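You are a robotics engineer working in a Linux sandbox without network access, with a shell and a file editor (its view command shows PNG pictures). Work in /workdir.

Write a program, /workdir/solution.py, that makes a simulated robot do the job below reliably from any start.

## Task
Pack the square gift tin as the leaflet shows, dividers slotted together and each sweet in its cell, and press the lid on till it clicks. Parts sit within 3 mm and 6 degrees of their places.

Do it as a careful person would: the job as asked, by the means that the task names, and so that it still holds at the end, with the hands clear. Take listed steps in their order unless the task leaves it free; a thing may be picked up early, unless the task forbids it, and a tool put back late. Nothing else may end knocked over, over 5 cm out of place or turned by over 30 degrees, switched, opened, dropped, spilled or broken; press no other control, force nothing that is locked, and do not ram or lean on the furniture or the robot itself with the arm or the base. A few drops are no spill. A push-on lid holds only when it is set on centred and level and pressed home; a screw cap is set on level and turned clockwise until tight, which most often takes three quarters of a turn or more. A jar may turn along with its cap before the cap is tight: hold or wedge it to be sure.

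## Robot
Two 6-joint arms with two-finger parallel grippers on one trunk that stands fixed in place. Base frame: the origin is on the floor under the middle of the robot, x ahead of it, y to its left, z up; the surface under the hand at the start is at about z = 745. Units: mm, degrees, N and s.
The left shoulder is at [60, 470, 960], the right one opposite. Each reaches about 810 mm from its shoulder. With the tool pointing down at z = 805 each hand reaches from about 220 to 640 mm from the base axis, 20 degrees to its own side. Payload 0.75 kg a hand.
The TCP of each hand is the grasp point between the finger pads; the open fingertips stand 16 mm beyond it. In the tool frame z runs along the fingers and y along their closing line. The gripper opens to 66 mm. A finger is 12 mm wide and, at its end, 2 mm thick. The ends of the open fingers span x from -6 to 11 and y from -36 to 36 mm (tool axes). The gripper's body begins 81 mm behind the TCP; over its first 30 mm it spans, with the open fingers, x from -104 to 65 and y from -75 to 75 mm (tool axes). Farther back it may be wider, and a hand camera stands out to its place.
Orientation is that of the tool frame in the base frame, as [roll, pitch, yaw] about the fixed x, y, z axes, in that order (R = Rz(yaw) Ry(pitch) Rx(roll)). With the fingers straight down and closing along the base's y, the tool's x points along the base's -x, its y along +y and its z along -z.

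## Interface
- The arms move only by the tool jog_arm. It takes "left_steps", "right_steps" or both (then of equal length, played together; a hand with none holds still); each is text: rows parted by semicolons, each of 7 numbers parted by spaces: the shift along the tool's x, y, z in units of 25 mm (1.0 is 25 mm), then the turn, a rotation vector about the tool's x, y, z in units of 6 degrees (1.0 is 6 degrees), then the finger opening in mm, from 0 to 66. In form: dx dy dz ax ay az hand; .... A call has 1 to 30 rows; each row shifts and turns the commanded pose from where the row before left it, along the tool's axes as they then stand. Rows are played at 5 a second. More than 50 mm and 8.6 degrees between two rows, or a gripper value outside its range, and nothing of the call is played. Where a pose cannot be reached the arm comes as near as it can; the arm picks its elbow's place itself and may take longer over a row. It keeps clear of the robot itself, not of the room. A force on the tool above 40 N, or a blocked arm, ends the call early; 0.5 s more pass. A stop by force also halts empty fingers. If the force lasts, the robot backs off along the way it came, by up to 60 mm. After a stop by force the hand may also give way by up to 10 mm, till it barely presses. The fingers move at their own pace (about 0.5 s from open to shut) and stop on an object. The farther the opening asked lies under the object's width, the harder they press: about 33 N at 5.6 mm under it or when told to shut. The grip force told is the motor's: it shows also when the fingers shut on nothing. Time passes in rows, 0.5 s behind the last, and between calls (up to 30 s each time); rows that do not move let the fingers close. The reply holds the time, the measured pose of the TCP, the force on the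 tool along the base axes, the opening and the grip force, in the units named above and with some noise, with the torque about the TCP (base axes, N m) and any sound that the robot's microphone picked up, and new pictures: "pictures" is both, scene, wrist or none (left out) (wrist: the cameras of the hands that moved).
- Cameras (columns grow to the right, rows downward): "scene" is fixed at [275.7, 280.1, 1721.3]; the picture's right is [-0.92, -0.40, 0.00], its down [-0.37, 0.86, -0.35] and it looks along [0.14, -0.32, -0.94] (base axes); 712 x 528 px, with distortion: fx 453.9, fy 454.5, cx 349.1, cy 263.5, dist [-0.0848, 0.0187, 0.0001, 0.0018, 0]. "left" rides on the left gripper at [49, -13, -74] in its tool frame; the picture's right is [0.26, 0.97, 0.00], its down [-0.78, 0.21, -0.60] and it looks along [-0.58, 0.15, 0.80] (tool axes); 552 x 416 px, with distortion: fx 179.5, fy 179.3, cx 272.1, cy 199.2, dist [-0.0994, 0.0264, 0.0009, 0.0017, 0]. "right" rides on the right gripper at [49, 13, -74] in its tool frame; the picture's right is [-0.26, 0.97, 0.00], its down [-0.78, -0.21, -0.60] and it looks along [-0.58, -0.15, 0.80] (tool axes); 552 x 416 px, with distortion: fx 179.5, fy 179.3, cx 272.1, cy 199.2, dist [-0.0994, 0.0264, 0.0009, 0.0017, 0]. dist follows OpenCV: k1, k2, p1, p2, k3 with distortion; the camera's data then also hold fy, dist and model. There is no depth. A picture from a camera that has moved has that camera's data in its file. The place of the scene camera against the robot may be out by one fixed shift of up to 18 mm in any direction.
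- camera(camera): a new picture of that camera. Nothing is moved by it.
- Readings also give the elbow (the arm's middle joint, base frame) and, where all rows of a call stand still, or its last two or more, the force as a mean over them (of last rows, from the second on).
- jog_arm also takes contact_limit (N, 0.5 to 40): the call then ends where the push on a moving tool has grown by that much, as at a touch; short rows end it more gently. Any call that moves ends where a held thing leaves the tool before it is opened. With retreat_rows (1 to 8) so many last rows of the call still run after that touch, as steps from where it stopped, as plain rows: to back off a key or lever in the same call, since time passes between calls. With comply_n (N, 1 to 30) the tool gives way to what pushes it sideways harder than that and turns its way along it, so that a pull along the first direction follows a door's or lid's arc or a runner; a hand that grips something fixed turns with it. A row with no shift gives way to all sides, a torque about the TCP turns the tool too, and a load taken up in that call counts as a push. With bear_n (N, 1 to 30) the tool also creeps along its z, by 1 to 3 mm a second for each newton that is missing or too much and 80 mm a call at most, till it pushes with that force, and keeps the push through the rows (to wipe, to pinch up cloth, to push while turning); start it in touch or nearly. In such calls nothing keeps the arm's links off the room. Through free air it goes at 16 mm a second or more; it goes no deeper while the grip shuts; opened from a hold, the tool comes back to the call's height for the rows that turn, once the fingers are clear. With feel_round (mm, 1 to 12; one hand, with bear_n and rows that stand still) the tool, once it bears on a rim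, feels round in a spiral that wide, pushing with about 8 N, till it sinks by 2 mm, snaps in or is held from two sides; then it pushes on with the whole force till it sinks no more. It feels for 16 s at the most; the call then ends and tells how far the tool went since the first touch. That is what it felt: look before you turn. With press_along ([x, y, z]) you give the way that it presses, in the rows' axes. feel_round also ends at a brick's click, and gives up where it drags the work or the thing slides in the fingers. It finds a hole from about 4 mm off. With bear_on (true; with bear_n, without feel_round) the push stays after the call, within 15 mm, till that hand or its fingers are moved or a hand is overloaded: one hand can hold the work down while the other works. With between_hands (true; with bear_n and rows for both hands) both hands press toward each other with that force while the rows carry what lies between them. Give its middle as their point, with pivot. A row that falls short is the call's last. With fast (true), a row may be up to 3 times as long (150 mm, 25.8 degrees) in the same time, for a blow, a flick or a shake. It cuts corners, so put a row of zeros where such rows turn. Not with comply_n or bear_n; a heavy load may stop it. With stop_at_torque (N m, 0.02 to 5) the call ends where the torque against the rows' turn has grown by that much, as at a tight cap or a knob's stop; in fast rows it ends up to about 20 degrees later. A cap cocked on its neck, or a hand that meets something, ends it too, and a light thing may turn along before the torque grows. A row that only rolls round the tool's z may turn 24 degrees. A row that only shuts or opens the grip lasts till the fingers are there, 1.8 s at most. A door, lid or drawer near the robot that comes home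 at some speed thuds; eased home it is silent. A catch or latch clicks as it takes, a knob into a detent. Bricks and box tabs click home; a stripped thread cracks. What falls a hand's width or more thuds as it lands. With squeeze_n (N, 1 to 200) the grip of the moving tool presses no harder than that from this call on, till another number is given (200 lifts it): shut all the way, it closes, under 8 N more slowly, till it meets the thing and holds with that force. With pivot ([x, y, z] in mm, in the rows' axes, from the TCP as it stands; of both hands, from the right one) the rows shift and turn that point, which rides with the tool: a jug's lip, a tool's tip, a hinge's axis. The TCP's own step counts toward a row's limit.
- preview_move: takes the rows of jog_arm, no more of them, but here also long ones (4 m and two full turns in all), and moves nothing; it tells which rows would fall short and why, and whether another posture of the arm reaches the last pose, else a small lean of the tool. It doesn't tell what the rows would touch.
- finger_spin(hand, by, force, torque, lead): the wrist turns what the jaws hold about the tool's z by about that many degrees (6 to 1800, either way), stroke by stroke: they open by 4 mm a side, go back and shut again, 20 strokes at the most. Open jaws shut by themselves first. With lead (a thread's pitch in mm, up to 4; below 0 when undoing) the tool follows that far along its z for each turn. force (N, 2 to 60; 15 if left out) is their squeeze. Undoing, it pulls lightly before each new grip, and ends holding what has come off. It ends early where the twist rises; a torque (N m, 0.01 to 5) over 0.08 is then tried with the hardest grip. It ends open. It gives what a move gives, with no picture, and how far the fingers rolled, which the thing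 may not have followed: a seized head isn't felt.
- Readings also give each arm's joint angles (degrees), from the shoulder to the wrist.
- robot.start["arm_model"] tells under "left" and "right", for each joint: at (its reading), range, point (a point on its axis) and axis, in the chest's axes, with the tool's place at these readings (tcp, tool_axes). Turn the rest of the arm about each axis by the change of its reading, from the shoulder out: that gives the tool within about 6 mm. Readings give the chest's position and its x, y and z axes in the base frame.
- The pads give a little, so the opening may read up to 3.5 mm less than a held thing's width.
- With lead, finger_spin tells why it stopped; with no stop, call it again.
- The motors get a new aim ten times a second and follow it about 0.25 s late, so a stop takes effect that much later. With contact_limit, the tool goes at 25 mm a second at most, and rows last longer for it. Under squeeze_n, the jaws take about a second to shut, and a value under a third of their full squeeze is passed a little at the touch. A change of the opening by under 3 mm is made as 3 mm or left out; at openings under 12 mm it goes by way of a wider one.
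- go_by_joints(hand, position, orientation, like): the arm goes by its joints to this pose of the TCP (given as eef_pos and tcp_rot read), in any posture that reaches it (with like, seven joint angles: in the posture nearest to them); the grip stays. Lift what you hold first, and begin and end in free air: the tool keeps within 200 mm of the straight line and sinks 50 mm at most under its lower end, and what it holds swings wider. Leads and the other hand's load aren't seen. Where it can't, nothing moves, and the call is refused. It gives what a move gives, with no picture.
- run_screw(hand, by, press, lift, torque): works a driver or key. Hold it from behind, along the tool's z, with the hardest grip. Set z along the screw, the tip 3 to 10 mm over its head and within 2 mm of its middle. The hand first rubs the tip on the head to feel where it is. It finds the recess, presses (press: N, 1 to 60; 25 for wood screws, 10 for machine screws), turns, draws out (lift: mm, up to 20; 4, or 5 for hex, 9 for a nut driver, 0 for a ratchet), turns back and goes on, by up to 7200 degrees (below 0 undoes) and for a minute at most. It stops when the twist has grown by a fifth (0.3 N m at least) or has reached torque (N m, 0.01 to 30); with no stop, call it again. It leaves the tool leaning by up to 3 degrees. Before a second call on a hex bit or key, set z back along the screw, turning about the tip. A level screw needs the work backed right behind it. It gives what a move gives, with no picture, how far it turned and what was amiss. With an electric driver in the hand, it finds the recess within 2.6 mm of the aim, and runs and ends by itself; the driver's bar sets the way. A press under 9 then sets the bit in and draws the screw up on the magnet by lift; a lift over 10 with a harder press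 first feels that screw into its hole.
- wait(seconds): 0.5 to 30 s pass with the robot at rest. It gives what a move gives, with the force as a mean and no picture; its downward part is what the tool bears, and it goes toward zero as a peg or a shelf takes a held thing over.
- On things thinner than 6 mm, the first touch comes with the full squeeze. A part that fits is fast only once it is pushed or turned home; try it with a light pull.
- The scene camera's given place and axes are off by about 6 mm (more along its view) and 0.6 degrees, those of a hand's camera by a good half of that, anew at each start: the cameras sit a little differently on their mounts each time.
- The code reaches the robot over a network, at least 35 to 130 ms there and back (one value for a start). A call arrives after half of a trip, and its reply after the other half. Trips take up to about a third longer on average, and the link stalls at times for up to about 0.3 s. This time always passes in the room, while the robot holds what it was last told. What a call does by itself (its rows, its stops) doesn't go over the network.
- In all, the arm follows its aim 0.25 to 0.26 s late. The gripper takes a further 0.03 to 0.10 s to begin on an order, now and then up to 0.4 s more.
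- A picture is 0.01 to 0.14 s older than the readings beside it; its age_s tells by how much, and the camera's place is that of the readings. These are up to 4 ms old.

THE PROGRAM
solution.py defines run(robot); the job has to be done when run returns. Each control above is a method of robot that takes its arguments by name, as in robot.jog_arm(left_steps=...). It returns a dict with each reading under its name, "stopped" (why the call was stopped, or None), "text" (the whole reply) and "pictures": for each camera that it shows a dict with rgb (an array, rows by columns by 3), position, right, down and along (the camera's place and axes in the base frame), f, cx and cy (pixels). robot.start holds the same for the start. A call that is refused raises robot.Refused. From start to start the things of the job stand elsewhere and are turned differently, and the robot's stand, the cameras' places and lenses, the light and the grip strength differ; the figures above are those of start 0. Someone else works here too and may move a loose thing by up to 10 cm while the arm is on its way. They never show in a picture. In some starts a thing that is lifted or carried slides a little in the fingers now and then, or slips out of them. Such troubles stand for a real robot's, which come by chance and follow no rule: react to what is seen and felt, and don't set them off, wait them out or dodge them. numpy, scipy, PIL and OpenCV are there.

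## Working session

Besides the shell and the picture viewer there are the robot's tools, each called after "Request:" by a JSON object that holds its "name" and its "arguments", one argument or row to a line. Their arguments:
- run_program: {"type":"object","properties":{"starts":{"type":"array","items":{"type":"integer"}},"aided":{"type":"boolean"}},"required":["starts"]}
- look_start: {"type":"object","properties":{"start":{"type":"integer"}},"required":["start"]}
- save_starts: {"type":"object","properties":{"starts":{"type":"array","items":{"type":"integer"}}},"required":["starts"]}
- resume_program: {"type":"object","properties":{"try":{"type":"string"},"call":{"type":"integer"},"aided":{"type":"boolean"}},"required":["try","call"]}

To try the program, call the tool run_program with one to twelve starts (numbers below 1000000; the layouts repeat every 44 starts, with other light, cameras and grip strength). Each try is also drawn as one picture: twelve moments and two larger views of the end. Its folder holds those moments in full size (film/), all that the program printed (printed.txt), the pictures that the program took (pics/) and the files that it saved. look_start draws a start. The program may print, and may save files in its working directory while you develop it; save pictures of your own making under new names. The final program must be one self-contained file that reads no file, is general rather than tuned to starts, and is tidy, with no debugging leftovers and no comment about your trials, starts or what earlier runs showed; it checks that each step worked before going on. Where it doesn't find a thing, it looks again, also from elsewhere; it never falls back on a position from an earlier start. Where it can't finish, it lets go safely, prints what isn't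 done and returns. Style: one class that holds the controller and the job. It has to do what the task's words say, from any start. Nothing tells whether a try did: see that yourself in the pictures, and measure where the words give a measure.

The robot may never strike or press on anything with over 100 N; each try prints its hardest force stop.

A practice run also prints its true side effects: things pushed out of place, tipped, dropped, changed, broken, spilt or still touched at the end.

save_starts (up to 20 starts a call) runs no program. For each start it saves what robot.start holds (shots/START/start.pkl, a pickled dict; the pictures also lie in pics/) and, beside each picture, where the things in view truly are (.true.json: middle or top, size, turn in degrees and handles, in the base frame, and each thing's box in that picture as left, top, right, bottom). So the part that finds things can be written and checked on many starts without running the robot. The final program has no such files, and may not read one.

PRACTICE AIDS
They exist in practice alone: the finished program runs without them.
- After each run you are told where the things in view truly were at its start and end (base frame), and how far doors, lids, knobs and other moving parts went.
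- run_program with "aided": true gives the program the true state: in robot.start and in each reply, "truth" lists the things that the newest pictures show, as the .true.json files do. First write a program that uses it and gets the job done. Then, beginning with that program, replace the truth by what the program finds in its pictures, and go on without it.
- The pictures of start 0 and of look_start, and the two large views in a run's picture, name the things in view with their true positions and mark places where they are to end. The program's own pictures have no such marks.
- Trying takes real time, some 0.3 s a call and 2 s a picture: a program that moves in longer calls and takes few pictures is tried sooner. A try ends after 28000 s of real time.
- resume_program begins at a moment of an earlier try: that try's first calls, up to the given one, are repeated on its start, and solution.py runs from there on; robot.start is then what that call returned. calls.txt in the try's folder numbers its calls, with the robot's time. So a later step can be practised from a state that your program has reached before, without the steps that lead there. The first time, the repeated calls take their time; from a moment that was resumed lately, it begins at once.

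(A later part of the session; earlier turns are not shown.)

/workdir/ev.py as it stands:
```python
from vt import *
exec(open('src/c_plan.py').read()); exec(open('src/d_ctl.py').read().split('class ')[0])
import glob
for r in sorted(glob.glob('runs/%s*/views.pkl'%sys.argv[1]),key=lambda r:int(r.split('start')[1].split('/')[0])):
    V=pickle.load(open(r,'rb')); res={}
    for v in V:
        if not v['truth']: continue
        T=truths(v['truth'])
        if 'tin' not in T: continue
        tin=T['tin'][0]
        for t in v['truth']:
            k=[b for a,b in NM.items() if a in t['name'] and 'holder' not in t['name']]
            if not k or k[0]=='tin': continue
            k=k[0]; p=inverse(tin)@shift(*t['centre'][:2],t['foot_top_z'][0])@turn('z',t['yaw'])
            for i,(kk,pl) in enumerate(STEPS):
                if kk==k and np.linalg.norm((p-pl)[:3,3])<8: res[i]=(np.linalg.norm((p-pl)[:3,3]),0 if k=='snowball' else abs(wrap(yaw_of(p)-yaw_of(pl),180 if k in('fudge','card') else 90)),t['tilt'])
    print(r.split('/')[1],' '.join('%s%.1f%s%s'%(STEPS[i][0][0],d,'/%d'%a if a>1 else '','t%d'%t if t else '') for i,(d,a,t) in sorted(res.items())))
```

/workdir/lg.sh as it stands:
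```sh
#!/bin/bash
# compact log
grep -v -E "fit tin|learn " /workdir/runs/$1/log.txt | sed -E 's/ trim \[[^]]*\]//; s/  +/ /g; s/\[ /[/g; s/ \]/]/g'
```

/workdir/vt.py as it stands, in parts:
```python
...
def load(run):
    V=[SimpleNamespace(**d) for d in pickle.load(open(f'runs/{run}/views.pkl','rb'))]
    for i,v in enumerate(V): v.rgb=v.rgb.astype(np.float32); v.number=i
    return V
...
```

Request:
{"name": "run_program", "arguments": {
  "starts": [46,47,48,49,50,51,52,53,54,55,58,59],
  "aided": true
}}

```text
start 46: the program ran to its end; ended at 1393 s after 790 calls; force stops 1, the hardest at 40 N; side effects: none; picture: runs/024_start46/film.png
truly, at the start (base frame, mm): square gift tin middle [470.0, 125.0, 772.0], turned -92.0 degrees; card divider middle [346.0, 359.0, 767.0], turned -106.0 degrees; card divider middle [384.0, 347.0, 767.0], turned -106.0 degrees; card divider middle [423.0, 336.0, 767.0], turned -106.0 degrees; card divider middle [461.0, 325.0, 767.0], turned -106.0 degrees; pecan fudge square middle [331.0, -105.0, 762.0], turned -78.0 degrees; pecan fudge square middle [421.0, -172.0, 762.0], turned -71.0 degrees; pecan fudge square middle [452.0, -64.0, 762.0], turned -64.0 degrees; pecan fudge square middle [490.0, -178.0, 762.0], turned -78.0 degrees; snowball cookie middle [350.0, -162.0, 765.0], turned -71.0 degrees; snowball cookie middle [400.0, -111.0, 765.0], turned -64.0 degrees; snowball cookie middle [471.0, -121.0, 765.0], turned -78.0 degrees; snowball cookie middle [542.0, -131.0, 765.0], turned -71.0 degrees; blondie square middle [369.0, -219.0, 758.0], turned -64.0 degrees; blondie square middle [521.0, -70.0, 758.0], turned -78.0 degrees; square tin lid middle [698.0, 428.0, 767.0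], turned -160.0 degrees
truly, at the end (base frame, mm): square gift tin middle [328.0, 101.0, 772.0], turned -88.0 degrees; square tin lid middle [328.0, 101.0, 808.0], turned -178.0 degrees; divider holder middle [402.0, 342.0, 753.0], turned -107.0 degrees; green gumdrop middle [362.0, 656.0, 770.0], turned -90.0 degrees; red gumdrop middle [422.0, 656.0, 770.0], turned -90.0 degrees; lollipop middle [482.0, 662.0, 781.0], turned -90.0 degrees; lollipop middle [547.0, 662.0, 781.0], turned -90.0 degrees; yellow gumdrop middle [392.0, 704.0, 770.0], turned -90.0 degrees; candy board middle [462.0, 680.0, 754.0], turned -90.0 degrees; peppermint stick middle [514.0, 705.0, 768.0], turned -90.0 degrees; oblong serving dish middle [441.0, -131.0, 750.0], turned -71.0 degrees; green tree cookie middle [402.0, 800.0, 788.0], turned -90.0 degrees; green tree cookie middle [452.0, 800.0, 788.0], turned -90.0 degrees
#660 the right arm stopped: stopped in row 8 (right hand): the force on the tool passed its limit at 40 N (the readings are from after the stop)
The tin is packed and its lid has clicked.
calls 790 sim 1393 real 1447

start 47: the program ran to its end; ended at 1388 s after 799 calls; force stops 0; side effects: none; picture: runs/024_start47/film.png
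truly, at the start (base frame, mm): square gift tin middle [491.0, 98.0, 772.0], turned 36.0 degrees; card divider middle [335.0, 415.0, 767.0], turned -119.0 degrees; card divider middle [370.0, 396.0, 767.0], turned -119.0 degrees; card divider middle [405.0, 376.0, 767.0], turned -119.0 degrees; card divider middle [440.0, 357.0, 767.0], turned -119.0 degrees; pecan fudge square middle [373.0, -200.0, 762.0], turned -79.0 degrees; pecan fudge square middle [463.0, -267.0, 762.0], turned -72.0 degrees; pecan fudge square middle [495.0, -160.0, 762.0], turned -65.0 degrees; pecan fudge square middle [532.0, -274.0, 762.0], turned -79.0 degrees; snowball cookie middle [392.0, -257.0, 765.0], turned -72.0 degrees; snowball cookie middle [443.0, -206.0, 765.0], turned -65.0 degrees; snowball cookie middle [514.0, -217.0, 765.0], turned -79.0 degrees; snowball cookie middle [584.0, -228.0, 765.0], turned -72.0 degrees; blondie square middle [410.0, -314.0, 758.0], turned -65.0 degrees; blondie square middle [565.0, -167.0, 758.0], turned -79.0 degrees; square tin lid middle [656.0, 379.0, 767.0], turned 165.0 degrees
truly, at the end (base frame, mm): square gift tin middle [332.0, -2.0, 772.0], turned 2.0 degrees; square tin lid middle [332.0, -2.0, 808.0], turned 92.0 degrees; divider holder middle [385.0, 387.0, 753.0], turned -119.0 degrees; green gumdrop middle [362.0, 606.0, 770.0], turned -90.0 degrees; lollipop middle [482.0, 612.0, 781.0], turned -90.0 degrees; red gumdrop middle [422.0, 606.0, 770.0], turned -90.0 degrees; yellow gumdrop middle [392.0, 654.0, 770.0], turned -90.0 degrees; lollipop middle [547.0, 612.0, 781.0], turned -90.0 degrees; candy board middle [462.0, 630.0, 754.0], turned -90.0 degrees; oblong serving dish middle [483.0, -227.0, 750.0],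 turned -72.0 degrees; peppermint stick middle [514.0, 655.0, 768.0], turned -90.0 degrees; green tree cookie middle [402.0, 750.0, 788.0], turned -90.0 degrees; green tree cookie middle [452.0, 750.0, 788.0], turned -90.0 degrees; white tree cookie middle [502.0, 750.0, 796.0], turned -90.0 degrees; short slotted holder middle [477.0, 750.0, 753.0], turned -90.0 degrees; white tree cookie middle [552.0, 750.0, 796.0], turned -90.0 degrees
The tin is packed and its lid has clicked.
calls 799 sim 1388 real 1463

start 48: the program ran to its end; ended at 1198 s after 658 calls; force stops 0; side effects: none; picture: runs/024_start48/film.png
truly, at the start (base frame, mm): square gift tin middle [474.0, 56.0, 772.0], turned 1.0 degrees; card divider middle [402.0, 268.0, 767.0], turned -80.0 degrees; card divider middle [442.0, 275.0, 767.0], turned -80.0 degrees; card divider middle [481.0, 282.0, 767.0], turned -80.0 degrees; card divider middle [520.0, 289.0, 767.0], turned -80.0 degrees; pecan fudge square middle [449.0, -123.0, 762.0], turned -112.0 degrees; pecan fudge square middle [487.0, -229.0, 762.0], turned -105.0 degrees; pecan fudge square middle [572.0, -156.0, 762.0], turned -98.0 degrees; pecan fudge square middle [541.0, -272.0, 762.0], turned -112.0 degrees; snowball cookie middle [433.0, -181.0, 765.0], turned -105.0 degrees; snowball cookie middle [503.0, -167.0, 765.0], turned -98.0 degrees; snowball cookie middle [557.0, -214.0, 765.0], turned -112.0 degrees; snowball cookie middle [610.0, -262.0, 765.0], turned -105.0 degrees; blondie square middle [418.0, -239.0, 758.0], turned -98.0 degrees; blondie square middle [627.0, -200.0, 758.0], turned -112.0 degrees; square tin lid middle [661.0, 310.0, 767.0], turned -93.0 degrees
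truly, at the end (base frame, mm): square gift tin middle [413.0, 28.0, 772.0], turned -1.0 degrees; card divider middle [391.0, 19.0, 767.0], turned -51.0 degrees; card divider middle [373.0, -3.0, 791.0], turned -43.0 degrees; card divider middle [418.0, -5.0, 781.0], turned -140.0 degrees; card divider middle [371.0, 39.0, 790.0], turned -129.0 degrees; pecan fudge square middle [449.0, -123.0, 762.0], turned -112.0 degrees; pecan fudge square middle [487.0, -229.0, 762.0], turned -105.0 degrees; pecan fudge square middle [572.0, -156.0, 762.0], turned -98.0 degrees; pecan fudge square middle [541.0, -272.0, 762.0], turned -112.0 degrees; snowball cookie middle [433.0, -181.0, 765.0], turned -105.0 degrees; snowball cookie middle [503.0, -167.0, 765.0], turned -98.0 degrees; snowball cookie middle [557.0, -214.0, 765.0], turned -112.0 degrees; snowball cookie middle [610.0, -262.0, 765.0], turned -105.0 degrees; blondie square middle [420.0, 58.0, 765.0], turned 6.0 degrees; blondie square middle [404.0, 15.0, 758.0], turned -94.0 degrees; square tin lid middle [647.0, 385.0, 767.0], turned -92.0 degrees
#304 the tin is not where it was
#345 the blondie is not in its cell
#438 the blondie is not in its cell
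#548 the blondie is not in its cell
#587 no fitting blondie is within reach
#622 no fitting blondie is within reach
Not done: blondie, blondie, fudge, fudge, fudge, fudge, snowball, snowball, snowball, snowball, lid (no fitting blondie is within reach).
calls 658 sim 1198 real 1323

start 49: the program ran to its end; ended at 1424 s after 775 calls; force stops 0; side effects: none; picture: runs/024_start49/film.png
truly, at the start (base frame, mm): square gift tin middle [454.0, 76.0, 772.0], turned -14.0 degrees; card divider middle [281.0, 309.0, 767.0], turned -84.0 degrees; card divider middle [320.0, 314.0, 767.0], turned -84.0 degrees; card divider middle [360.0, 318.0, 767.0], turned -84.0 degrees; card divider middle [400.0, 323.0, 767.0], turned -84.0 degrees; pecan fudge square middle [407.0, -132.0, 762.0], turned -111.0 degrees; pecan fudge square middle [447.0, -237.0, 762.0], turned -104.0 degrees; pecan fudge square middle [531.0, -163.0, 762.0], turned -97.0 degrees; pecan fudge square middle [502.0, -280.0, 762.0], turned -111.0 degrees; snowball cookie middle [393.0, -191.0, 765.0], turned -104.0 degrees; snowball cookie middle [462.0, -175.0, 765.0], turned -97.0 degrees; snowball cookie middle [517.0, -221.0, 765.0], turned -111.0 degrees; snowball cookie middle [571.0, -268.0, 765.0], turned -104.0 degrees; blondie square middle [378.0, -249.0, 758.0], turned -97.0 degrees; blondie square middle [587.0, -206.0, 758.0], turned -111.0 degrees; square tin lid middle [550.0, 316.0, 767.0], turned -90.0 degrees
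truly, at the end (base frame, mm): square gift tin middle [336.0, 38.0, 772.0], turned 2.0 degrees; square tin lid middle [336.0, 38.0, 808.0], turned -88.0 degrees; divider holder middle [339.0, 316.0, 753.0], turned -83.0 degrees; green gumdrop middle [362.0, 606.0, 770.0], turned -90.0 degrees; lollipop middle [482.0, 612.0, 781.0], turned -90.0 degrees; red gumdrop middle [422.0, 606.0, 770.0], turned -90.0 degrees; yellow gumdrop middle [392.0, 654.0, 770.0], turned -90.0 degrees; lollipop middle [547.0, 612.0, 781.0], turned -90.0 degrees; candy board middle [462.0, 630.0, 754.0], turned -90.0 degrees; oblong serving dish middle [486.0, -214.0, 750.0], turned -104.0 degrees; peppermint stick middle [514.0, 655.0, 768.0], turned -90.0 degrees; green tree cookie middle [402.0, 750.0, 788.0], turned -90.0 degrees; green tree cookie middle [452.0, 750.0, 788.0], turned -90.0 degrees; white tree cookie middle [502.0, 750.0, 796.0], turned -90.0 degrees; short slotted holder middle [477.0, 750.0, 753.0], turned -90.0 degrees; white tree cookie middle [552.0, 750.0, 796.0], turned -90.0 degrees
#339 the blondie is not where it was
The tin is packed and its lid has clicked.
calls 775 sim 1424 real 1449

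start 50: the program ran to its end; ended at 1330 s after 735 calls; force stops 0; side effects: none; picture: runs/024_start50/film.png
truly, at the start (base frame, mm): 
truly, at the end (base frame, mm): square gift tin middle [379.0, 22.0, 772.0], turned 3.0 degrees; square tin lid middle [379.0, 22.0, 808.0], turned -87.0 degrees; divider holder middle [420.0, 323.0, 753.0], turned -96.0 degrees; green gumdrop middle [412.0, 606.0, 770.0], turned -90.0 degrees; red gumdrop middle [472.0, 606.0, 770.0], turned -90.0 degrees; lollipop middle [532.0, 612.0, 781.0], turned -90.0 degrees; yellow gumdrop middle [442.0, 654.0, 770.0], turned -90.0 degrees; candy board middle [512.0, 630.0, 754.0], turned -90.0 degrees; oblong serving dish middle [516.0, -231.0, 750.0], turned -92.0 degrees; lollipop middle [597.0, 612.0, 781.0], turned -90.0 degrees; peppermint stick middle [564.0, 655.0, 768.0], turned -90.0 degrees; green tree cookie middle [452.0, 750.0, 788.0], turned -90.0 degrees; green tree cookie middle [502.0, 750.0, 788.0], turned -90.0 degrees; white tree cookie middle [552.0, 750.0, 796.0], turned -90.0 degrees; short slotted holder middle [527.0, 750.0, 753.0], turned -90.0 degrees
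forced unstack
The tin is packed and its lid has clicked.
calls 735 sim 1330 real 1318

start 51: the program ran to its end; ended at 1312 s after 758 calls; force stops 0; side effects: none; picture: runs/024_start51/film.png
truly, at the start (base frame, mm): square gift tin middle [522.0, 40.0, 772.0], turned -80.0 degrees; card divider middle [312.0, 281.0, 767.0], turned -101.0 degrees; card divider middle [351.0, 273.0, 767.0], turned -101.0 degrees; card divider middle [390.0, 266.0, 767.0], turned -101.0 degrees; card divider middle [429.0, 258.0, 767.0], turned -101.0 degrees; pecan fudge square middle [397.0, -217.0, 762.0], turned -94.0 degrees; pecan fudge square middle [465.0, -306.0, 762.0], turned -87.0 degrees; pecan fudge square middle [525.0, -212.0, 762.0], turned -80.0 degrees; pecan fudge square middle [530.0, -332.0, 762.0], turned -94.0 degrees; snowball cookie middle [400.0, -277.0, 765.0], turned -87.0 degrees; snowball cookie middle [462.0, -242.0, 765.0], turned -80.0 degrees; snowball cookie middle [528.0, -272.0, 765.0], turned -94.0 degrees; snowball cookie middle [593.0, -301.0, 765.0], turned -87.0 degrees; blondie square middle [402.0, -337.0, 758.0], turned -80.0 degrees; blondie square middle [590.0, -237.0, 758.0], turned -94.0 degrees; square tin lid middle [595.0, 323.0, 767.0], turned -80.0 degrees
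truly, at the end (base frame, mm): square gift tin middle [339.0, -10.0, 772.0], turned -89.0 degrees; square tin lid middle [339.0, -10.0, 808.0], turned -89.0 degrees; green gumdrop middle [362.0, 556.0, 770.0], turned -90.0 degrees; lollipop middle [482.0, 562.0, 781.0], turned -90.0 degrees; red gumdrop middle [422.0, 556.0, 770.0], turned -90.0 degrees; yellow gumdrop middle [392.0, 604.0, 770.0], turned -90.0 degrees; divider holder middle [368.0, 271.0, 753.0], turned -100.0 degrees; lollipop middle [547.0, 562.0, 781.0], turned -90.0 degrees; candy board middle [462.0, 580.0, 754.0], turned -90.0 degrees; oblong serving dish middle [496.0, -273.0, 750.0], turned -87.0 degrees; peppermint stick middle [514.0, 605.0, 768.0], turned -90.0 degrees; green tree cookie middle [402.0, 700.0, 788.0], turned -90.0 degrees; green tree cookie middle [452.0, 700.0, 788.0], turned -90.0 degrees; white tree cookie middle [502.0, 700.0, 796.0], turned -90.0 degrees; short slotted holder middle [477.0, 700.0, 753.0], turned -90.0 degrees; white tree cookie middle [552.0, 700.0, 796.0], turned -90.0 degrees
#416 the fudge is not where it was
The tin is packed and its lid has clicked.
calls 758 sim 1312 real 1314

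start 52: the program ran to its end; ended at 1219 s after 687 calls; force stops 0; side effects: none; picture: runs/024_start52/film.png
truly, at the start (base frame, mm): square gift tin middle [504.0, 65.0, 772.0], turned -84.0 degrees; card divider middle [306.0, 340.0, 767.0], turned -101.0 degrees; card divider middle [345.0, 333.0, 767.0], turned -101.0 degrees; card divider middle [384.0, 325.0, 767.0], turned -101.0 degrees; card divider middle [424.0, 318.0, 767.0], turned -101.0 degrees; pecan fudge square middle [402.0, -165.0, 762.0], turned -106.0 degrees; pecan fudge square middle [451.0, -266.0, 762.0], turned -99.0 degrees; pecan fudge square middle [528.0, -184.0, 762.0], turned -92.0 degrees; pecan fudge square middle [510.0, -303.0, 762.0], turned -106.0 degrees; snowball cookie middle [393.0, -225.0, 765.0], turned -99.0 degrees; snowball cookie middle [461.0, -202.0, 765.0], turned -92.0 degrees; snowball cookie middle [519.0, -244.0, 765.0], turned -106.0 degrees; snowball cookie middle [578.0, -285.0, 765.0], turned -99.0 degrees; blondie square middle [384.0, -284.0, 758.0], turned -92.0 degrees; blondie square middle [587.0, -221.0, 758.0], turned -106.0 degrees; square tin lid middle [645.0, 407.0, 767.0], turned -90.0 degrees
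truly, at the end (base frame, mm): square gift tin middle [335.0, 15.0, 772.0], turned -90.0 degrees; square tin lid middle [335.0, 15.0, 808.0], turned 180.0 degrees; divider holder middle [364.0, 329.0, 753.0], turned -101.0 degrees; green gumdrop middle [362.0, 606.0, 770.0], turned -90.0 degrees; lollipop middle [482.0, 612.0, 781.0], turned -90.0 degrees; red gumdrop middle [422.0, 606.0, 770.0], turned -90.0 degrees; yellow gumdrop middle [392.0, 654.0, 770.0], turned -90.0 degrees; lollipop middle [547.0, 612.0, 781.0], turned -90.0 degrees; candy board middle [462.0, 630.0, 754.0], turned -90.0 degrees; oblong serving dish middle [488.0, -239.0, 750.0], turned -99.0 degrees; peppermint stick middle [514.0, 655.0, 768.0], turned -90.0 degrees; green tree cookie middle [402.0, 750.0, 788.0], turned -90.0 degrees; green tree cookie middle [452.0, 750.0, 788.0], turned -90.0 degrees; white tree cookie middle [502.0, 750.0, 796.0], turned -90.0 degrees; short slotted holder middle [477.0, 750.0, 753.0], turned -90.0 degrees; white tree cookie middle [552.0, 750.0, 796.0], turned -90.0 degrees
#288 the blondie is not where it was
#423 the right arm stopped: stopped in row 6 (right hand): the held thing left the tool
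The tin is packed and its lid has clicked.
calls 687 sim 1219 real 1220

start 53: the program ran to its end; ended at 1358 s after 781 calls; force stops 0; side effects: none; picture: runs/024_start53/film.png
truly, at the start (base frame, mm): square gift tin middle [427.0, -123.0, 772.0], turned -91.0 degrees; card divider middle [288.0, 194.0, 767.0], turned -87.0 degrees; card divider middle [327.0, 196.0, 767.0], turned -87.0 degrees; card divider middle [367.0, 198.0, 767.0], turned -87.0 degrees; card divider middle [407.0, 200.0, 767.0], turned -87.0 degrees; pecan fudge square middle [410.0, -321.0, 762.0], turned -92.0 degrees; pecan fudge square middle [481.0, -407.0, 762.0], turned -85.0 degrees; pecan fudge square middle [537.0, -310.0, 762.0], turned -78.0 degrees; pecan fudge square middle [548.0, -429.0, 762.0], turned -92.0 degrees; snowball cookie middle [415.0, -381.0, 765.0], turned -85.0 degrees; snowball cookie middle [476.0, -343.0, 765.0], turned -78.0 degrees; snowball cookie middle [542.0, -370.0, 765.0], turned -92.0 degrees; snowball cookie middle [609.0, -396.0, 765.0], turned -85.0 degrees; blondie square middle [420.0, -440.0, 758.0], turned -78.0 degrees; blondie square middle [603.0, -332.0, 758.0], turned -92.0 degrees; square tin lid middle [543.0, 118.0, 767.0], turned -88.0 degrees
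truly, at the end (base frame, mm): square gift tin middle [308.0, -59.0, 772.0], turned -92.0 degrees; square tin lid middle [308.0, -59.0, 808.0], turned -92.0 degrees; green gumdrop middle [362.0, 456.0, 770.0], turned -90.0 degrees; lollipop middle [482.0, 462.0, 781.0], turned -90.0 degrees; red gumdrop middle [422.0, 456.0, 770.0], turned -90.0 degrees; yellow gumdrop middle [392.0, 504.0, 770.0], turned -90.0 degrees; lollipop middle [547.0, 462.0, 781.0], turned -90.0 degrees; candy board middle [462.0, 480.0, 754.0], turned -90.0 degrees; green tree cookie middle [402.0, 600.0, 788.0], turned -90.0 degrees; peppermint stick middle [514.0, 505.0, 768.0], turned -90.0 degrees; green tree cookie middle [452.0, 600.0, 788.0], turned -90.0 degrees; oblong serving dish middle [511.0, -372.0, 750.0], turned -85.0 degrees; white tree cookie middle [502.0, 600.0, 796.0], turned -90.0 degrees; short slotted holder middle [477.0, 600.0, 753.0], turned -90.0 degrees; white tree cookie middle [552.0, 600.0, 796.0], turned -90.0 degrees; divider holder middle [347.0, 197.0, 753.0], turned -87.0 degrees
forced unstack
The tin is packed and its lid has clicked.
calls 781 sim 1358 real 1422

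start 54: the program ran to its end; ended at 1378 s after 759 calls; force stops 0; side effects: none; picture: runs/024_start54/film.png
truly, at the start (base frame, mm): square gift tin middle [550.0, 34.0, 772.0], turned -63.0 degrees; card divider middle [396.0, 319.0, 767.0], turned -93.0 degrees; card divider middle [436.0, 317.0, 767.0], turned -93.0 degrees; card divider middle [476.0, 314.0, 767.0], turned -93.0 degrees; card divider middle [515.0, 312.0, 767.0], turned -93.0 degrees; pecan fudge square middle [485.0, -197.0, 762.0], turned -94.0 degrees; pecan fudge square middle [553.0, -286.0, 762.0], turned -87.0 degrees; pecan fudge square middle [613.0, -192.0, 762.0], turned -80.0 degrees; pecan fudge square middle [618.0, -311.0, 762.0], turned -94.0 degrees; snowball cookie middle [487.0, -257.0, 765.0], turned -87.0 degrees; snowball cookie middle [550.0, -222.0, 765.0], turned -80.0 degrees; snowball cookie middle [615.0, -252.0, 765.0], turned -94.0 degrees; snowball cookie middle [681.0, -281.0, 765.0], turned -87.0 degrees; blondie square middle [490.0, -317.0, 758.0], turned -80.0 degrees; blondie square middle [678.0, -217.0, 758.0], turned -94.0 degrees; square tin lid middle [651.0, 330.0, 767.0], turned -94.0 degrees
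truly, at the end (base frame, mm): square gift tin middle [411.0, 18.0, 772.0], turned -91.0 degrees; square tin lid middle [411.0, 18.0, 808.0], turned -91.0 degrees; green gumdrop middle [462.0, 556.0, 770.0], turned -90.0 degrees; divider holder middle [455.0, 316.0, 753.0], turned -94.0 degrees; red gumdrop middle [522.0, 556.0, 770.0], turned -90.0 degrees; yellow gumdrop middle [492.0, 604.0, 770.0], turned -90.0 degrees; lollipop middle [582.0, 562.0, 781.0], turned -90.0 degrees; candy board middle [562.0, 580.0, 754.0], turned -90.0 degrees; lollipop middle [647.0, 562.0, 781.0], turned -90.0 degrees; green tree cookie middle [502.0, 700.0, 788.0], turned -90.0 degrees; peppermint stick middle [614.0, 605.0, 768.0], turned -90.0 degrees; oblong serving dish middle [583.0, -253.0, 750.0], turned -87.0 degrees; green tree cookie middle [552.0, 700.0, 788.0], turned -90.0 degrees; white tree cookie middle [602.0, 700.0, 796.0], turned -90.0 degrees; short slotted holder middle [577.0, 700.0, 753.0], turned -90.0 degrees
The tin is packed and its lid has clicked.
calls 759 sim 1378 real 1394

start 55: the program ran to its end; ended at 1372 s after 786 calls; force stops 0; side effects: none; picture: runs/024_start55/film.png
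truly, at the start (base frame, mm): 
truly, at the end (base frame, mm): square gift tin middle [402.0, -6.0, 772.0], turned -91.0 degrees; square tin lid middle [402.0, -6.0, 808.0], turned -91.0 degrees; green gumdrop middle [412.0, 556.0, 770.0], turned -90.0 degrees; red gumdrop middle [472.0, 556.0, 770.0], turned -90.0 degrees; divider holder middle [385.0, 271.0, 753.0], turned -89.0 degrees; lollipop middle [532.0, 562.0, 781.0], turned -90.0 degrees; yellow gumdrop middle [442.0, 604.0, 770.0], turned -90.0 degrees; candy board middle [512.0, 580.0, 754.0], turned -90.0 degrees; lollipop middle [597.0, 562.0, 781.0], turned -90.0 degrees; oblong serving dish middle [521.0, -268.0, 750.0], turned -84.0 degrees; peppermint stick middle [564.0, 605.0, 768.0], turned -90.0 degrees; green tree cookie middle [452.0, 700.0, 788.0], turned -90.0 degrees; green tree cookie middle [502.0, 700.0, 788.0], turned -90.0 degrees; white tree cookie middle [552.0, 700.0, 796.0], turned -90.0 degrees; short slotted holder middle [527.0, 700.0, 753.0], turned -90.0 degrees; white tree cookie middle [602.0, 700.0, 796.0], turned -90.0 degrees
#313 the tin is not where it was
The tin is packed and its lid has clicked.
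calls 786 sim 1372 real 1374

start 58: the program ran to its end; ended at 1221 s after 639 calls; force stops 0; side effects: none; picture: runs/024_start58/film.png
truly, at the start (base frame, mm): square gift tin middle [487.0, 45.0, 772.0], turned 17.0 degrees; card divider middle [297.0, 326.0, 767.0], turned -109.0 degrees; card divider middle [335.0, 313.0, 767.0], turned -109.0 degrees; card divider middle [373.0, 300.0, 767.0], turned -109.0 degrees; card divider middle [411.0, 287.0, 767.0], turned -109.0 degrees; pecan fudge square middle [372.0, -170.0, 762.0], turned -113.0 degrees; pecan fudge square middle [409.0, -276.0, 762.0], turned -106.0 degrees; pecan fudge square middle [495.0, -204.0, 762.0], turned -99.0 degrees; pecan fudge square middle [463.0, -320.0, 762.0], turned -113.0 degrees; snowball cookie middle [356.0, -228.0, 765.0], turned -106.0 degrees; snowball cookie middle [426.0, -214.0, 765.0], turned -99.0 degrees; snowball cookie middle [479.0, -262.0, 765.0], turned -113.0 degrees; snowball cookie middle [532.0, -310.0, 765.0], turned -106.0 degrees; blondie square middle [340.0, -285.0, 758.0], turned -99.0 degrees; blondie square middle [549.0, -248.0, 758.0], turned -113.0 degrees; square tin lid middle [592.0, 370.0, 767.0], turned 21.0 degrees
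truly, at the end (base frame, mm): square gift tin middle [311.0, 11.0, 772.0], turned 3.0 degrees; square tin lid middle [311.0, 11.0, 808.0], turned 3.0 degrees; lollipop middle [432.0, 562.0, 781.0], turned -90.0 degrees; red gumdrop middle [372.0, 556.0, 770.0], turned -90.0 degrees; green gumdrop middle [312.0, 556.0, 770.0], turned -90.0 degrees; lollipop middle [497.0, 562.0, 781.0], turned -90.0 degrees; divider holder middle [354.0, 306.0, 753.0], turned -109.0 degrees; yellow gumdrop middle [342.0, 604.0, 770.0], turned -90.0 degrees; candy board middle [412.0, 580.0, 754.0], turned -90.0 degrees; peppermint stick middle [464.0, 605.0, 768.0], turned -90.0 degrees; oblong serving dish middle [448.0, -253.0, 750.0], turned -106.0 degrees; green tree cookie middle [402.0, 700.0, 788.0], turned -90.0 degrees; white tree cookie middle [452.0, 700.0, 796.0], turned -90.0 degrees; short slotted holder middle [427.0, 700.0, 753.0], turned -90.0 degrees; white tree cookie middle [502.0, 700.0, 796.0], turned -90.0 degrees
The tin is packed and its lid has clicked.
calls 639 sim 1221 real 1200

start 59: the program ran to its end; ended at 1295 s after 746 calls; force stops 0; side effects: none; picture: runs/024_start59/film.png
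truly, at the start (base frame, mm): 
truly, at the end (base frame, mm): square gift tin middle [332.0, -9.0, 772.0], turned -179.0 degrees; square tin lid middle [332.0, -9.0, 808.0], turned 91.0 degrees; green gumdrop middle [362.0, 556.0, 770.0], turned -90.0 degrees; lollipop middle [482.0, 562.0, 781.0], turned -90.0 degrees; red gumdrop middle [422.0, 556.0, 770.0], turned -90.0 degrees; yellow gumdrop middle [392.0, 604.0, 770.0], turned -90.0 degrees; divider holder middle [347.0, 271.0, 753.0], turned -97.0 degrees; lollipop middle [547.0, 562.0, 781.0], turned -90.0 degrees; candy board middle [462.0, 580.0, 754.0], turned -90.0 degrees; oblong serving dish middle [422.0, -230.0, 750.0], turned -92.0 degrees; peppermint stick middle [514.0, 605.0, 768.0], turned -90.0 degrees; green tree cookie middle [402.0, 700.0, 788.0], turned -90.0 degrees; green tree cookie middle [452.0, 700.0, 788.0], turned -90.0 degrees; white tree cookie middle [502.0, 700.0, 796.0], turned -90.0 degrees; short slotted holder middle [477.0, 700.0, 753.0], turned -90.0 degrees; white tree cookie middle [552.0, 700.0, 796.0], turned -90.0 degrees
forced unstack
The tin is packed and its lid has clicked.
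calls 746 sim 1295 real 1322
```

```bash
cd /workdir && python ev.py 024; ./lg.sh 024_start46 | grep -B14 -A6 -m1 TROUBLE | grep -v "fit " | cut -c1-170; ./lg.sh 024_start48 | grep -v -E "^ #[0-9]+ (move|fingers)|fit " | head -52 | cut -c1-160
```

```text
024_start46 c1.4 c1.0 c0.1t180 c0.1t179 b0.0 b1.0 f2.1 f0.1 f1.1 f0.1 s0.1 s3.0 s0.1 s0.9 l1.5
024_start47 c1.4 c1.0 c0.1t179 c1.0t179 b0.0 b1.4/2 f1.4 f0.9 f2.1 f2.7 s0.1 s1.5 s1.1 s1.0 l1.5
024_start48 c1.0 c6.4/41t155 c0.0t180 c1.4t180 b1.0 b3.2t16
024_start49 c1.4 c1.0 c0.1t180 c1.0t180 b1.0 b1.0 f2.1 f2.2 f2.1 f1.0 s2.1 s1.3 s1.5 s1.3 l1.5
024_start50 c1.1 c0.4 c0.4t177 c0.6t176 b0.0 b1.4 f0.8 f2.4 f0.2 f0.2 s1.3 s1.5 s1.1 s1.1 l1.5
024_start51 c0.5 c0.5 c0.5t180 c0.5t180 b0.0 b1.0 f1.0 f1.0 f0.9/2 f1.3 s1.4 s1.0 s1.0 s1.0 l1.8
024_start52 c1.0t2 c1.0 c1.0t180 c1.0t179 b1.0 b1.0 f1.4 f2.2 f1.0 f1.4 s1.0 s0.0 s2.0 s1.4 l1.5
024_start53 c1.0 c1.0 c0.1t180 c0.1t180 b0.0 b1.4 f2.2 f0.9 f1.4 f1.1 s1.1 s2.3 s1.0 s1.0 l1.5
024_start54 c1.1 c0.5 c1.1t180 c0.5t176 b1.0 b1.4/2 f2.2 f1.5 f1.4 f2.2 s1.0 s1.4 s2.2 s0.0 l2.1
024_start55 c0.5 c0.5 c0.5t180 c1.1t180 b2.0 b1.0/3 f2.2 f1.1 f1.4 f2.3 s0.0 s2.0 s1.0 s1.0 l1.8
024_start58 c1.2 c1.1 c0.4t180 c0.6t180 b0.0 b1.0/3 f1.1 f1.1 f0.2 f0.2 s1.1 s1.1 s1.1 s0.9 l1.5
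024_start59 c1.1 c1.1 c1.1/1t178 c1.1/1t179 b1.0 b1.0 f1.3 f1.3 f1.5 f1.4 s1.0 s0.0 s0.0 s0.0 l1.5
 #649 move r [462.5 -128.3 760.7] miss [-1.2 1.1 0.7] F [0.7, 0.1, 0.8] gap 47.5
 #650 move r [462.5 -128.3 760.7] miss [-0.9 1.1 -0.3] F [-0.5, -0.6, -0.4] gap 47.5
 #651 move r [462.5 -128.3 760.7] miss [0.5 0.7 -0.] F [2.9, 2.3, -1.1] gap 47.5
 #652 fingers r (0,) {} 32.5 2.7
 #653 move r [462.2 -127.7 827.4] miss [1. -1.5 2.] F [0.5, 1.0, -0.6] gap 32.5
 #654 move r [382. 101.7 826.2] miss [-0.3 2.5 4.6] F [-0.6, 0.4, 0.6] gap 32.5
 follow snowball in tin [5.06 -62.57 73.32] [-0.12 -7.28 -45.33] tip [-0.57 0.28 13.7]
 #656 move r [380.4 100.4 799.6] miss [-0.4 -0.3 -4.2] F [4.6, 9.2, -1.2] gap 32.5
 follow snowball in tin [-0.04 -60.15 37.7] [0.41 -5.18 -45.2] tip [-0.6 0.34 13.45]
 #658 move r [380.7 101. 766.6] miss [4.3 8.5 33.9] F [-4.2, -7.0, 4.3] gap 32.5
 #659 move r [380.7 101. 766.6] miss [4.3 6.9 35.1] F [-4.8, -9.0, 4.0] gap 32.5
 #660 jog_arm {'stops so far': '1, the hardest at 40 N', 'stopped in row 8 (right hand)': 'the force on the tool passed its limit at 40 N (the readings are from after the
TROUBLE the right arm stopped: stopped in row 8 (right hand): the force on the tool passed its limit at 40 N (the readings are from after the stop); the commanded pose is
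 #661 wait {'stops so far': '1, the hardest at 40 N'} 
 #662 jog_arm {'stops so far': '1, the hardest at 40 N'} 
 #662 move r [388.3 113.4 828.2] miss [-0.6 -0.9 -4.5] F [4.3, 8.5, -1.5] gap 32.5
SNAP 662 ('snowball', array([0., -60., 4.])) t 1186
 #663 jog_arm {'stops so far': '1, the hardest at 40 N'} 
 #663 move r [387.7 112.5 828.] miss [-0.7 -0.4 -0.5] F [1.4, 2.6, 0.4] gap 32.5
 calibrated ('right', 3) guides 24.4 [475.08 55.97 745.] 0.7
 calibrated ('left', 6) guides 54.3 [476.25 53.19 745.] 0.6
 calibrated ('right', 3) guides 29.9 [476.86 54.37 745.] 0.6
 stock [('blondie', [419.0, -242.0], 82, 0.98), ('blondie', [628.0, -203.0], 65, 0.9), ('fudge', [451.0, -126.0], 70, 0.98), ('fudge', [544.0, -274.0], 70, 0.92
 stock [('lid', [663.0, 308.0], 87, 0.83), ('card', [483.0, 280.0], 99, 0.9), ('card', [522.0, 287.0], 99, 0.9), ('card', [443.0, 273.0], 99, 0.77), ('card', [4
 PICK left tin [477. 54.] [477. 54.] cost 1.2 lean 0 roll 0 0 yaw 1 turn 0 notch 0.00
 drew tin [476.86 54.37] 0.6 -> [426.86 34.37] 0.0 edge 344.4566973111103
 calibrated ('right', 3) guides 21.3 [428.87 35.9 745.] 0.3
 calibrated ('left', 6) guides 54.5 [428.42 35.65 745.] 0.5
 calibrated ('right', 3) guides 28.4 [428.63 35.87 745.] 0.5
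SNAP 113 ('card', array([0., 30., 4.])) t 317
 PICK left card [404. 266.] [0. 30.] cost 1.4 lean 0 roll 0 0 yaw -80 turn -180 notch 0.74
 follow card in tin [7.28 28.59 70.08] [-0.06 0.35 -0.15] tip [1.01 -0.22 13.86]
 follow card in tin [-0.56 29.41 55.21] [-0.04 -5.13 -0.07] tip [1.01 -0.26 13.31]
 follow card in tin [-0.12 30.69 43.48] [-0.09 -1.51 -0.1] tip [0.72 -0.41 14.09]
 OFFSET card [0. 30. 4.] [-0.12 0.69 39.48 -0.09 -1.51 -0.11]
 follow card in tin [-0.39 30.69 37.02] [0.25 0.44 0.23] tip [0.69 -0.6 15.1]
 OFFSET card [0. 30. 4.] [-0.39 0.69 33.02 0.25 0.44 0.23]
 follow card in tin [0.7 30.65 21.21] [0.06 0.15 0.1] tip [0.4 -0.37 13.52]
 OFFSET card [0. 30. 4.] [0.7 0.65 17.21 0.06 0.15 0.1]
 follow card in tin [0.1 29.44 4.18] [0.04 0.35 0.24] tip [1. -0.24 13.17]
 OFFSET card [0. 30. 4.] [0.1 -0.56 0.18 0.04 0.35 0.24]
SNAP 164 ('card', array([0., -30., 4.])) t 396
 PICK left card [444. 274.] [0. -30.] cost 3.4 lean 8 roll 0 0 yaw -80 turn -180 notch 0.61
 follow card in tin [7.33 -29.29 70.53] [-0.16 0.24 -0.16] tip [0.33 -0.52 13.8]
 follow card in tin [-0. -28.95 55.23] [0.08 -3.97 0.96] tip [0.54 -0.2 12.61]
 follow card in tin [0.19 -27.24 42.96] [0.23 -1.68 0.62] tip [0.3 -0.04 11.54]
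 OFFSET card [0. -30. 4.] [0.19 2.76 38.96 0.24 -1.68 0.62]
 follow card in tin [0.56 -29.69 37.73] [-0.2 -0.4 -0.1] tip [0.11 0.03 12.3]
 OFFSET card [0. -30. 4.] [0.56 0.31 33.73 -0.2 -0.4 -0.1]
 follow card in tin [-0.13 -29.94 22.68] [0.22 0.83 0.09] tip [0.22 0.07 11.97]
 OFFSET card [0. -30. 4.] [-0.13 0.06 18.68 0.22 0.83 0.09]
 follow card in tin [0.8 -31.08 5.08] [-0.24 -0.21 -0.14] tip [0.05 0.13 11.63]
 OFFSET card [0. -30. 4.] [0.8 -1.08 1.08 -0.24 -0.21 -0.15]
SNAP 206 ('card', array([30., 0., 4.])) t 464
 PICK left card [483. 281.] [30. 0.] cost 2.6 lean 8 roll 0 0 yaw -80 turn 0 notch 0.10
 follow card in tin [30.85 -5.89 71.82] [0.13 -0.1 -89.87] tip [-0.81 -0.27 11.6]
 follow card in tin [30.2 1.15 53.1] [0.05 -5.04 -90.31] tip [0.87 -0.13 12.21]
 follow card in tin [29.5 0.68 42.77] [0.12 -0.89 -90.76] tip [-0.03 -0.11 11.66]
 OFFSET card [30. 0. 4.] [-0.68 -0.5 38.77 0.12 -0.89 -0.76]
 follow card in tin [29.46 0.31 38.87] [0.1 -0.15 -90.26] tip [-0.33 -0.15 11.4]
 OFFSET card [30. 0. 4.] [-0.31 -0.54 34.87 0.1 -0.15 -0.26]
 follow card in tin [28.88 -0.92 20.75] [-0.08 0.57 -89.76] tip [-0.74 0.21 10.28]
 OFFSET card [30. 0. 4.] [0.92 -1.12 16.75 -0.08 0.57 0.24]
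 follow card in tin [30.48 -0.91 3.62] [0.04 0.16 -89.56] tip [-0.14 -0.01 11.49]
 OFFSET card [30. 0. 4.] [0.91 0.48 -0.38 0.04 0.16 0.44]
SNAP 244 ('card', array([-30., 0., 4.])) t 523
 PICK left card [523. 287.] [-30. 0.] cost 1.4 lean 4 roll 0 0 yaw -80 turn 0 notch 0.07
 follow card in tin [-31.41 -7.25 71.78] [-0.01 -0.06 -90.86] tip [-0.91 0.09 12.39]
 follow card in tin [-29.48 0.29 54.97] [0.07 -5.22 -89.8] tip [-0.34 0.02 12.82]
 follow card in tin [-30.81 0.12 42.46] [0.08 -0.77 -89.17] tip [-0.64 -0.12 13.1]
 OFFSET card [-30. 0. 4.] [-0.12 -0.81 38.46 0.09 -0.77 0.83]
```

```bash
cd /workdir && grep -A60 "#27[0-9] " runs/024_start48/log.txt | sed -E 's/ trim \[[^]]*\]//; s/  +/ /g; s/\[ /[/g; s/ \]/]/g' | awk '{print} /TROUBLE/{n++} n&&c++>8{exit}' | cut -c1-150 | tail -48; grep -E "#65[6-9] " runs/024_start46/log.txt | cut -c1-200; cat > /tmp/x.py <<'E'
import pickle,numpy as np
np.set_printoptions(precision=1,suppress=True,linewidth=200)
for p in pickle.load(open('runs/024_start46/plays.pkl','rb')):
    if 656<=p['n']<=660: print(p['n'],p['q0'],p['a0'],p['aims'][-1],p['q1'])
E
python /tmp/x.py
```

```text
 fit tin [99] at [418.3 46.9 744.8] 0.3 d [0.1 -0.1 -0. 0.1 -0. 0.1] n 84 1.00
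 fit tin [100] at [418.2 47.1 744.6] 0.2 d [-0.1 0. -0.3 -0.1 0.1 -0.1] n 93 0.97
 fit card [99, 100] at [389.5 46.2 747.1] -89.8 d [0.2 0.1 -0.4 -0. -0.3 -0.2] n 47 0.78
 follow card in tin [-28.8 -0.71 2.3] [0.1 -0.67 -90.05] tip [0.05 -0.37 13.52]
 OFFSET card [-30. 0. 4.] [0.71 1.2 -1.7 0.1 -0.67 -0.05]
 #279 move l [389.1 46.3 758.6] miss [0.5 -0.4 2.] F [0.5, -1.2, 0.9] gap 1.6
 #280 fingers l (13.6,) {} 13.6 0.1
 #281 move l [389.5 45.7 815.] miss [-0.7 -0.5 -0.1] F [-1.5, 1.6, -0.8] gap 13.6
SNAP 281 ('blondie', array([0., 0., 4.])) t 580
 PICK right blondie [628. -203.] [0. 0.] cost 14.6 lean 20 roll 0 0 yaw 65 turn 90 notch 0.00
 #282 move l [388.8 45.2 845.] miss [-0.5 -0.1 -0.6] F [1.7, -1.6, 0.4] gap 13.6
 #283 move l [360. 430. 1000.] miss [-0.4 -0.6 -0.5] F [-0.3, 1.0, -1.0] gap 13.6
 #284 fingers r (48,) {} 47.9 0.0
 #285 move r [628. -203.1 845.] miss [2.6 -0.7 2.3] F [7.8, 2.5, 0.1] gap 47.9
 #286 move r [628. -203.1 802.6] miss [0.2 0.5 1.3] F [-3.0, -1.4, -0.6] gap 47.9
 fit blondie [101] at [629. -200.6 748.3] 67.6 d [2.7 0.2 -0.3 -0. -0.1 2.9] n 78 1.00
 #287 fingers r (48.0,) {} 47.9 0.0
 #288 move r [629. -200.6 773.3] miss [-0.1 -0.4 0.2] F [3.4, 1.0, -1.2] gap 47.9
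 fit blondie [102] at [629.2 -201. 748.2] 67.8 d [-0.3 -0.3 -0.1 0. -0.1 0.2] n 71 1.00
 #290 move r [629.2 -201. 757.7] miss [-1.3 0.2 -0.8] F [4.2, 2.4, -0.2] gap 47.9
 #291 move r [629.2 -201. 757.7] miss [0.8 -0.3 -0.] F [7.5, 2.4, -0.2] gap 47.9
 #292 fingers r (0,) {} 31.5 3.2
 #293 move r [627.9 -201.7 822.8] miss [0.4 0.2 -1.4] F [9.4, 3.8, -0.2] gap 31.5
 #294 move r [518.3 -201.5 821.4] miss [-0.3 0.3 0.2] F [-0.3, 0.0, -0.5] gap 31.5
 #295 move r [418. 45.8 822.6] miss [-1.9 0.6 1.3] F [-4.6, -5.6, -0.5] gap 31.5
 fit tin [103] at [418.8 46.6 744.7] 0.3 d [0.5 -0.5 -0.3 0. -0. 0.] n 109 1.00
 fit blondie [103] at [415.9 46.9 817.3] 90.3 d [-0.6 0.2 1.2 0.1 2.5 -0.2] n 56 1.00
 follow blondie in tin [-2.81 0.4 72.64] [-0.02 2.77 90.04] tip [-0.86 -0.17 6.53]
 #297 move r [418.9 45.7 793.2] miss [-0.5 0. -1.1] F [-1.7, -1.8, -1.0] gap 31.5
 fit tin [104] at [418.7 46.4 745.] 0.4 d [-0. -0.2 -0. -0. 0. 0.1] n 72 1.00
 fit blondie [104] at [418.5 47.8 784.8] 90.3 d [1.2 -0.3 -0.8 0.2 -0.7 -0.] n 52 0.97
 follow blondie in tin [-0.2 1.37 39.83] [0.18 -0.5 89.95] tip [-1.99 0.13 7.34]
 #299 move r [418.6 44.4 761.1] miss [-0.2 -0.4 0.9] F [-4.5, -3.6, -0.1] gap 31.5
 #300 move r [418.6 44.4 757.1] miss [0.9 0. 0.2] F [0.4, -0.1, -0.6] gap 31.5
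 #301 move r [418.6 44.4 757.1] miss [0.4 0.3 -0.5] F [3.5, 3.0, -1.1] gap 31.5
 #302 fingers r (35.5,) {} 33.5 0.1
 #303 move r [419.1 44.5 815.] miss [0.1 0.5 -0.8] F [4.3, 6.1, -0.8] gap 34.1
 fit tin [105] at [418.7 47. 745.1] 0.4 d [-0. 0.6 0.1 0.1 -0. 0.] n 48 0.44
TROUBLE the tin is not where it was
 #306 move r [419.2 44.9 845.] miss [-0.3 -0.3 -0.6] F [-3.3, -3.4, -1.2] gap 34.2
 #307 move r [389.7 4.6 979.8] miss [1. -0. 0.5] F [3.3, 2.9, 0.8] gap 34.2
 fit tin [106] at [418. 46.6 745.5] 0.2 d [-0.7 0.3 0.5 0.2 0.2 -0.2] n 94 0.50
 fit tin [106] at [418.1 46.7 745.3] 0.2 d [0.1 -1.3 0.3 0.2 0.1 0.2] n 94 0.50
 fit tin [106] at [571.9 224.5 742.8] -27.5 d [11.5 -3.2 -2.2 -5.7 6.7 -9.1] n 57 0.61
 #309 move r [420.6 -56.6 1046.3] miss [1. -0.6 -0.8] F [4.8, 4.5, 2.3] gap 34.3
 fit tin [107] at [417.4 41. 742.] 0.2 d [-1.3 -5.4 -3. -4.6 -0.8 -0.2] n 80 0.41
 fit tin [107] at [417.4 41.1 742.1] 0.2 d [-0.6 -3.9 -2.9 -4.5 -0.7 0.2] n 81 0.41
 #311 jog_arm {'heard': 'thud, thud'} 
      #656 move r [380.4 100.4 799.6] miss [-0.4 -0.3 -4.2] trim [-0.01 -0.08  0.08 -0.13 -0.03  0.11] F [4.6, 9.2, -1.2] gap 32.5
      #658 move r [380.7 101.  766.6] miss [ 4.3  8.5 33.9] trim [-0.02  0.04 -0.01 -0.13  0.06  0.09] F [-4.2, -7.0, 4.3] gap 32.5
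      #659 move r [380.7 101.  766.6] miss [ 4.3  6.9 35.1] trim [ 0.    0.34 -0.3  -0.15  0.15  0.1 ] F [-4.8, -9.0, 4.0] gap 32.5
656 [62.2 70.5 23.7 -2.7 61.9 17. ] [62.  69.2 23.6 -2.6 61.9 16.8] [61.4 73.5 19.6 -0.3 63.9 15.4] [61.4 75.6 19.5 -0.3 64.1 15.7]
658 [61.4 75.6 19.5 -0.3 64.1 15.7] [61.4 73.5 19.6 -0.3 63.9 15.4] [61.1 79.1 14.2  0.7 65.  15. ] [61.1 77.4 15.4  0.8 64.3 15. ]
659 [61.1 77.4 15.4  0.8 64.3 15. ] [61.1 79.1 14.2  0.7 65.  15. ] [61.1 79.3 14.1  0.7 65.1 15. ] [61.  77.2 15.6  0.9 64.7 14.9]
```

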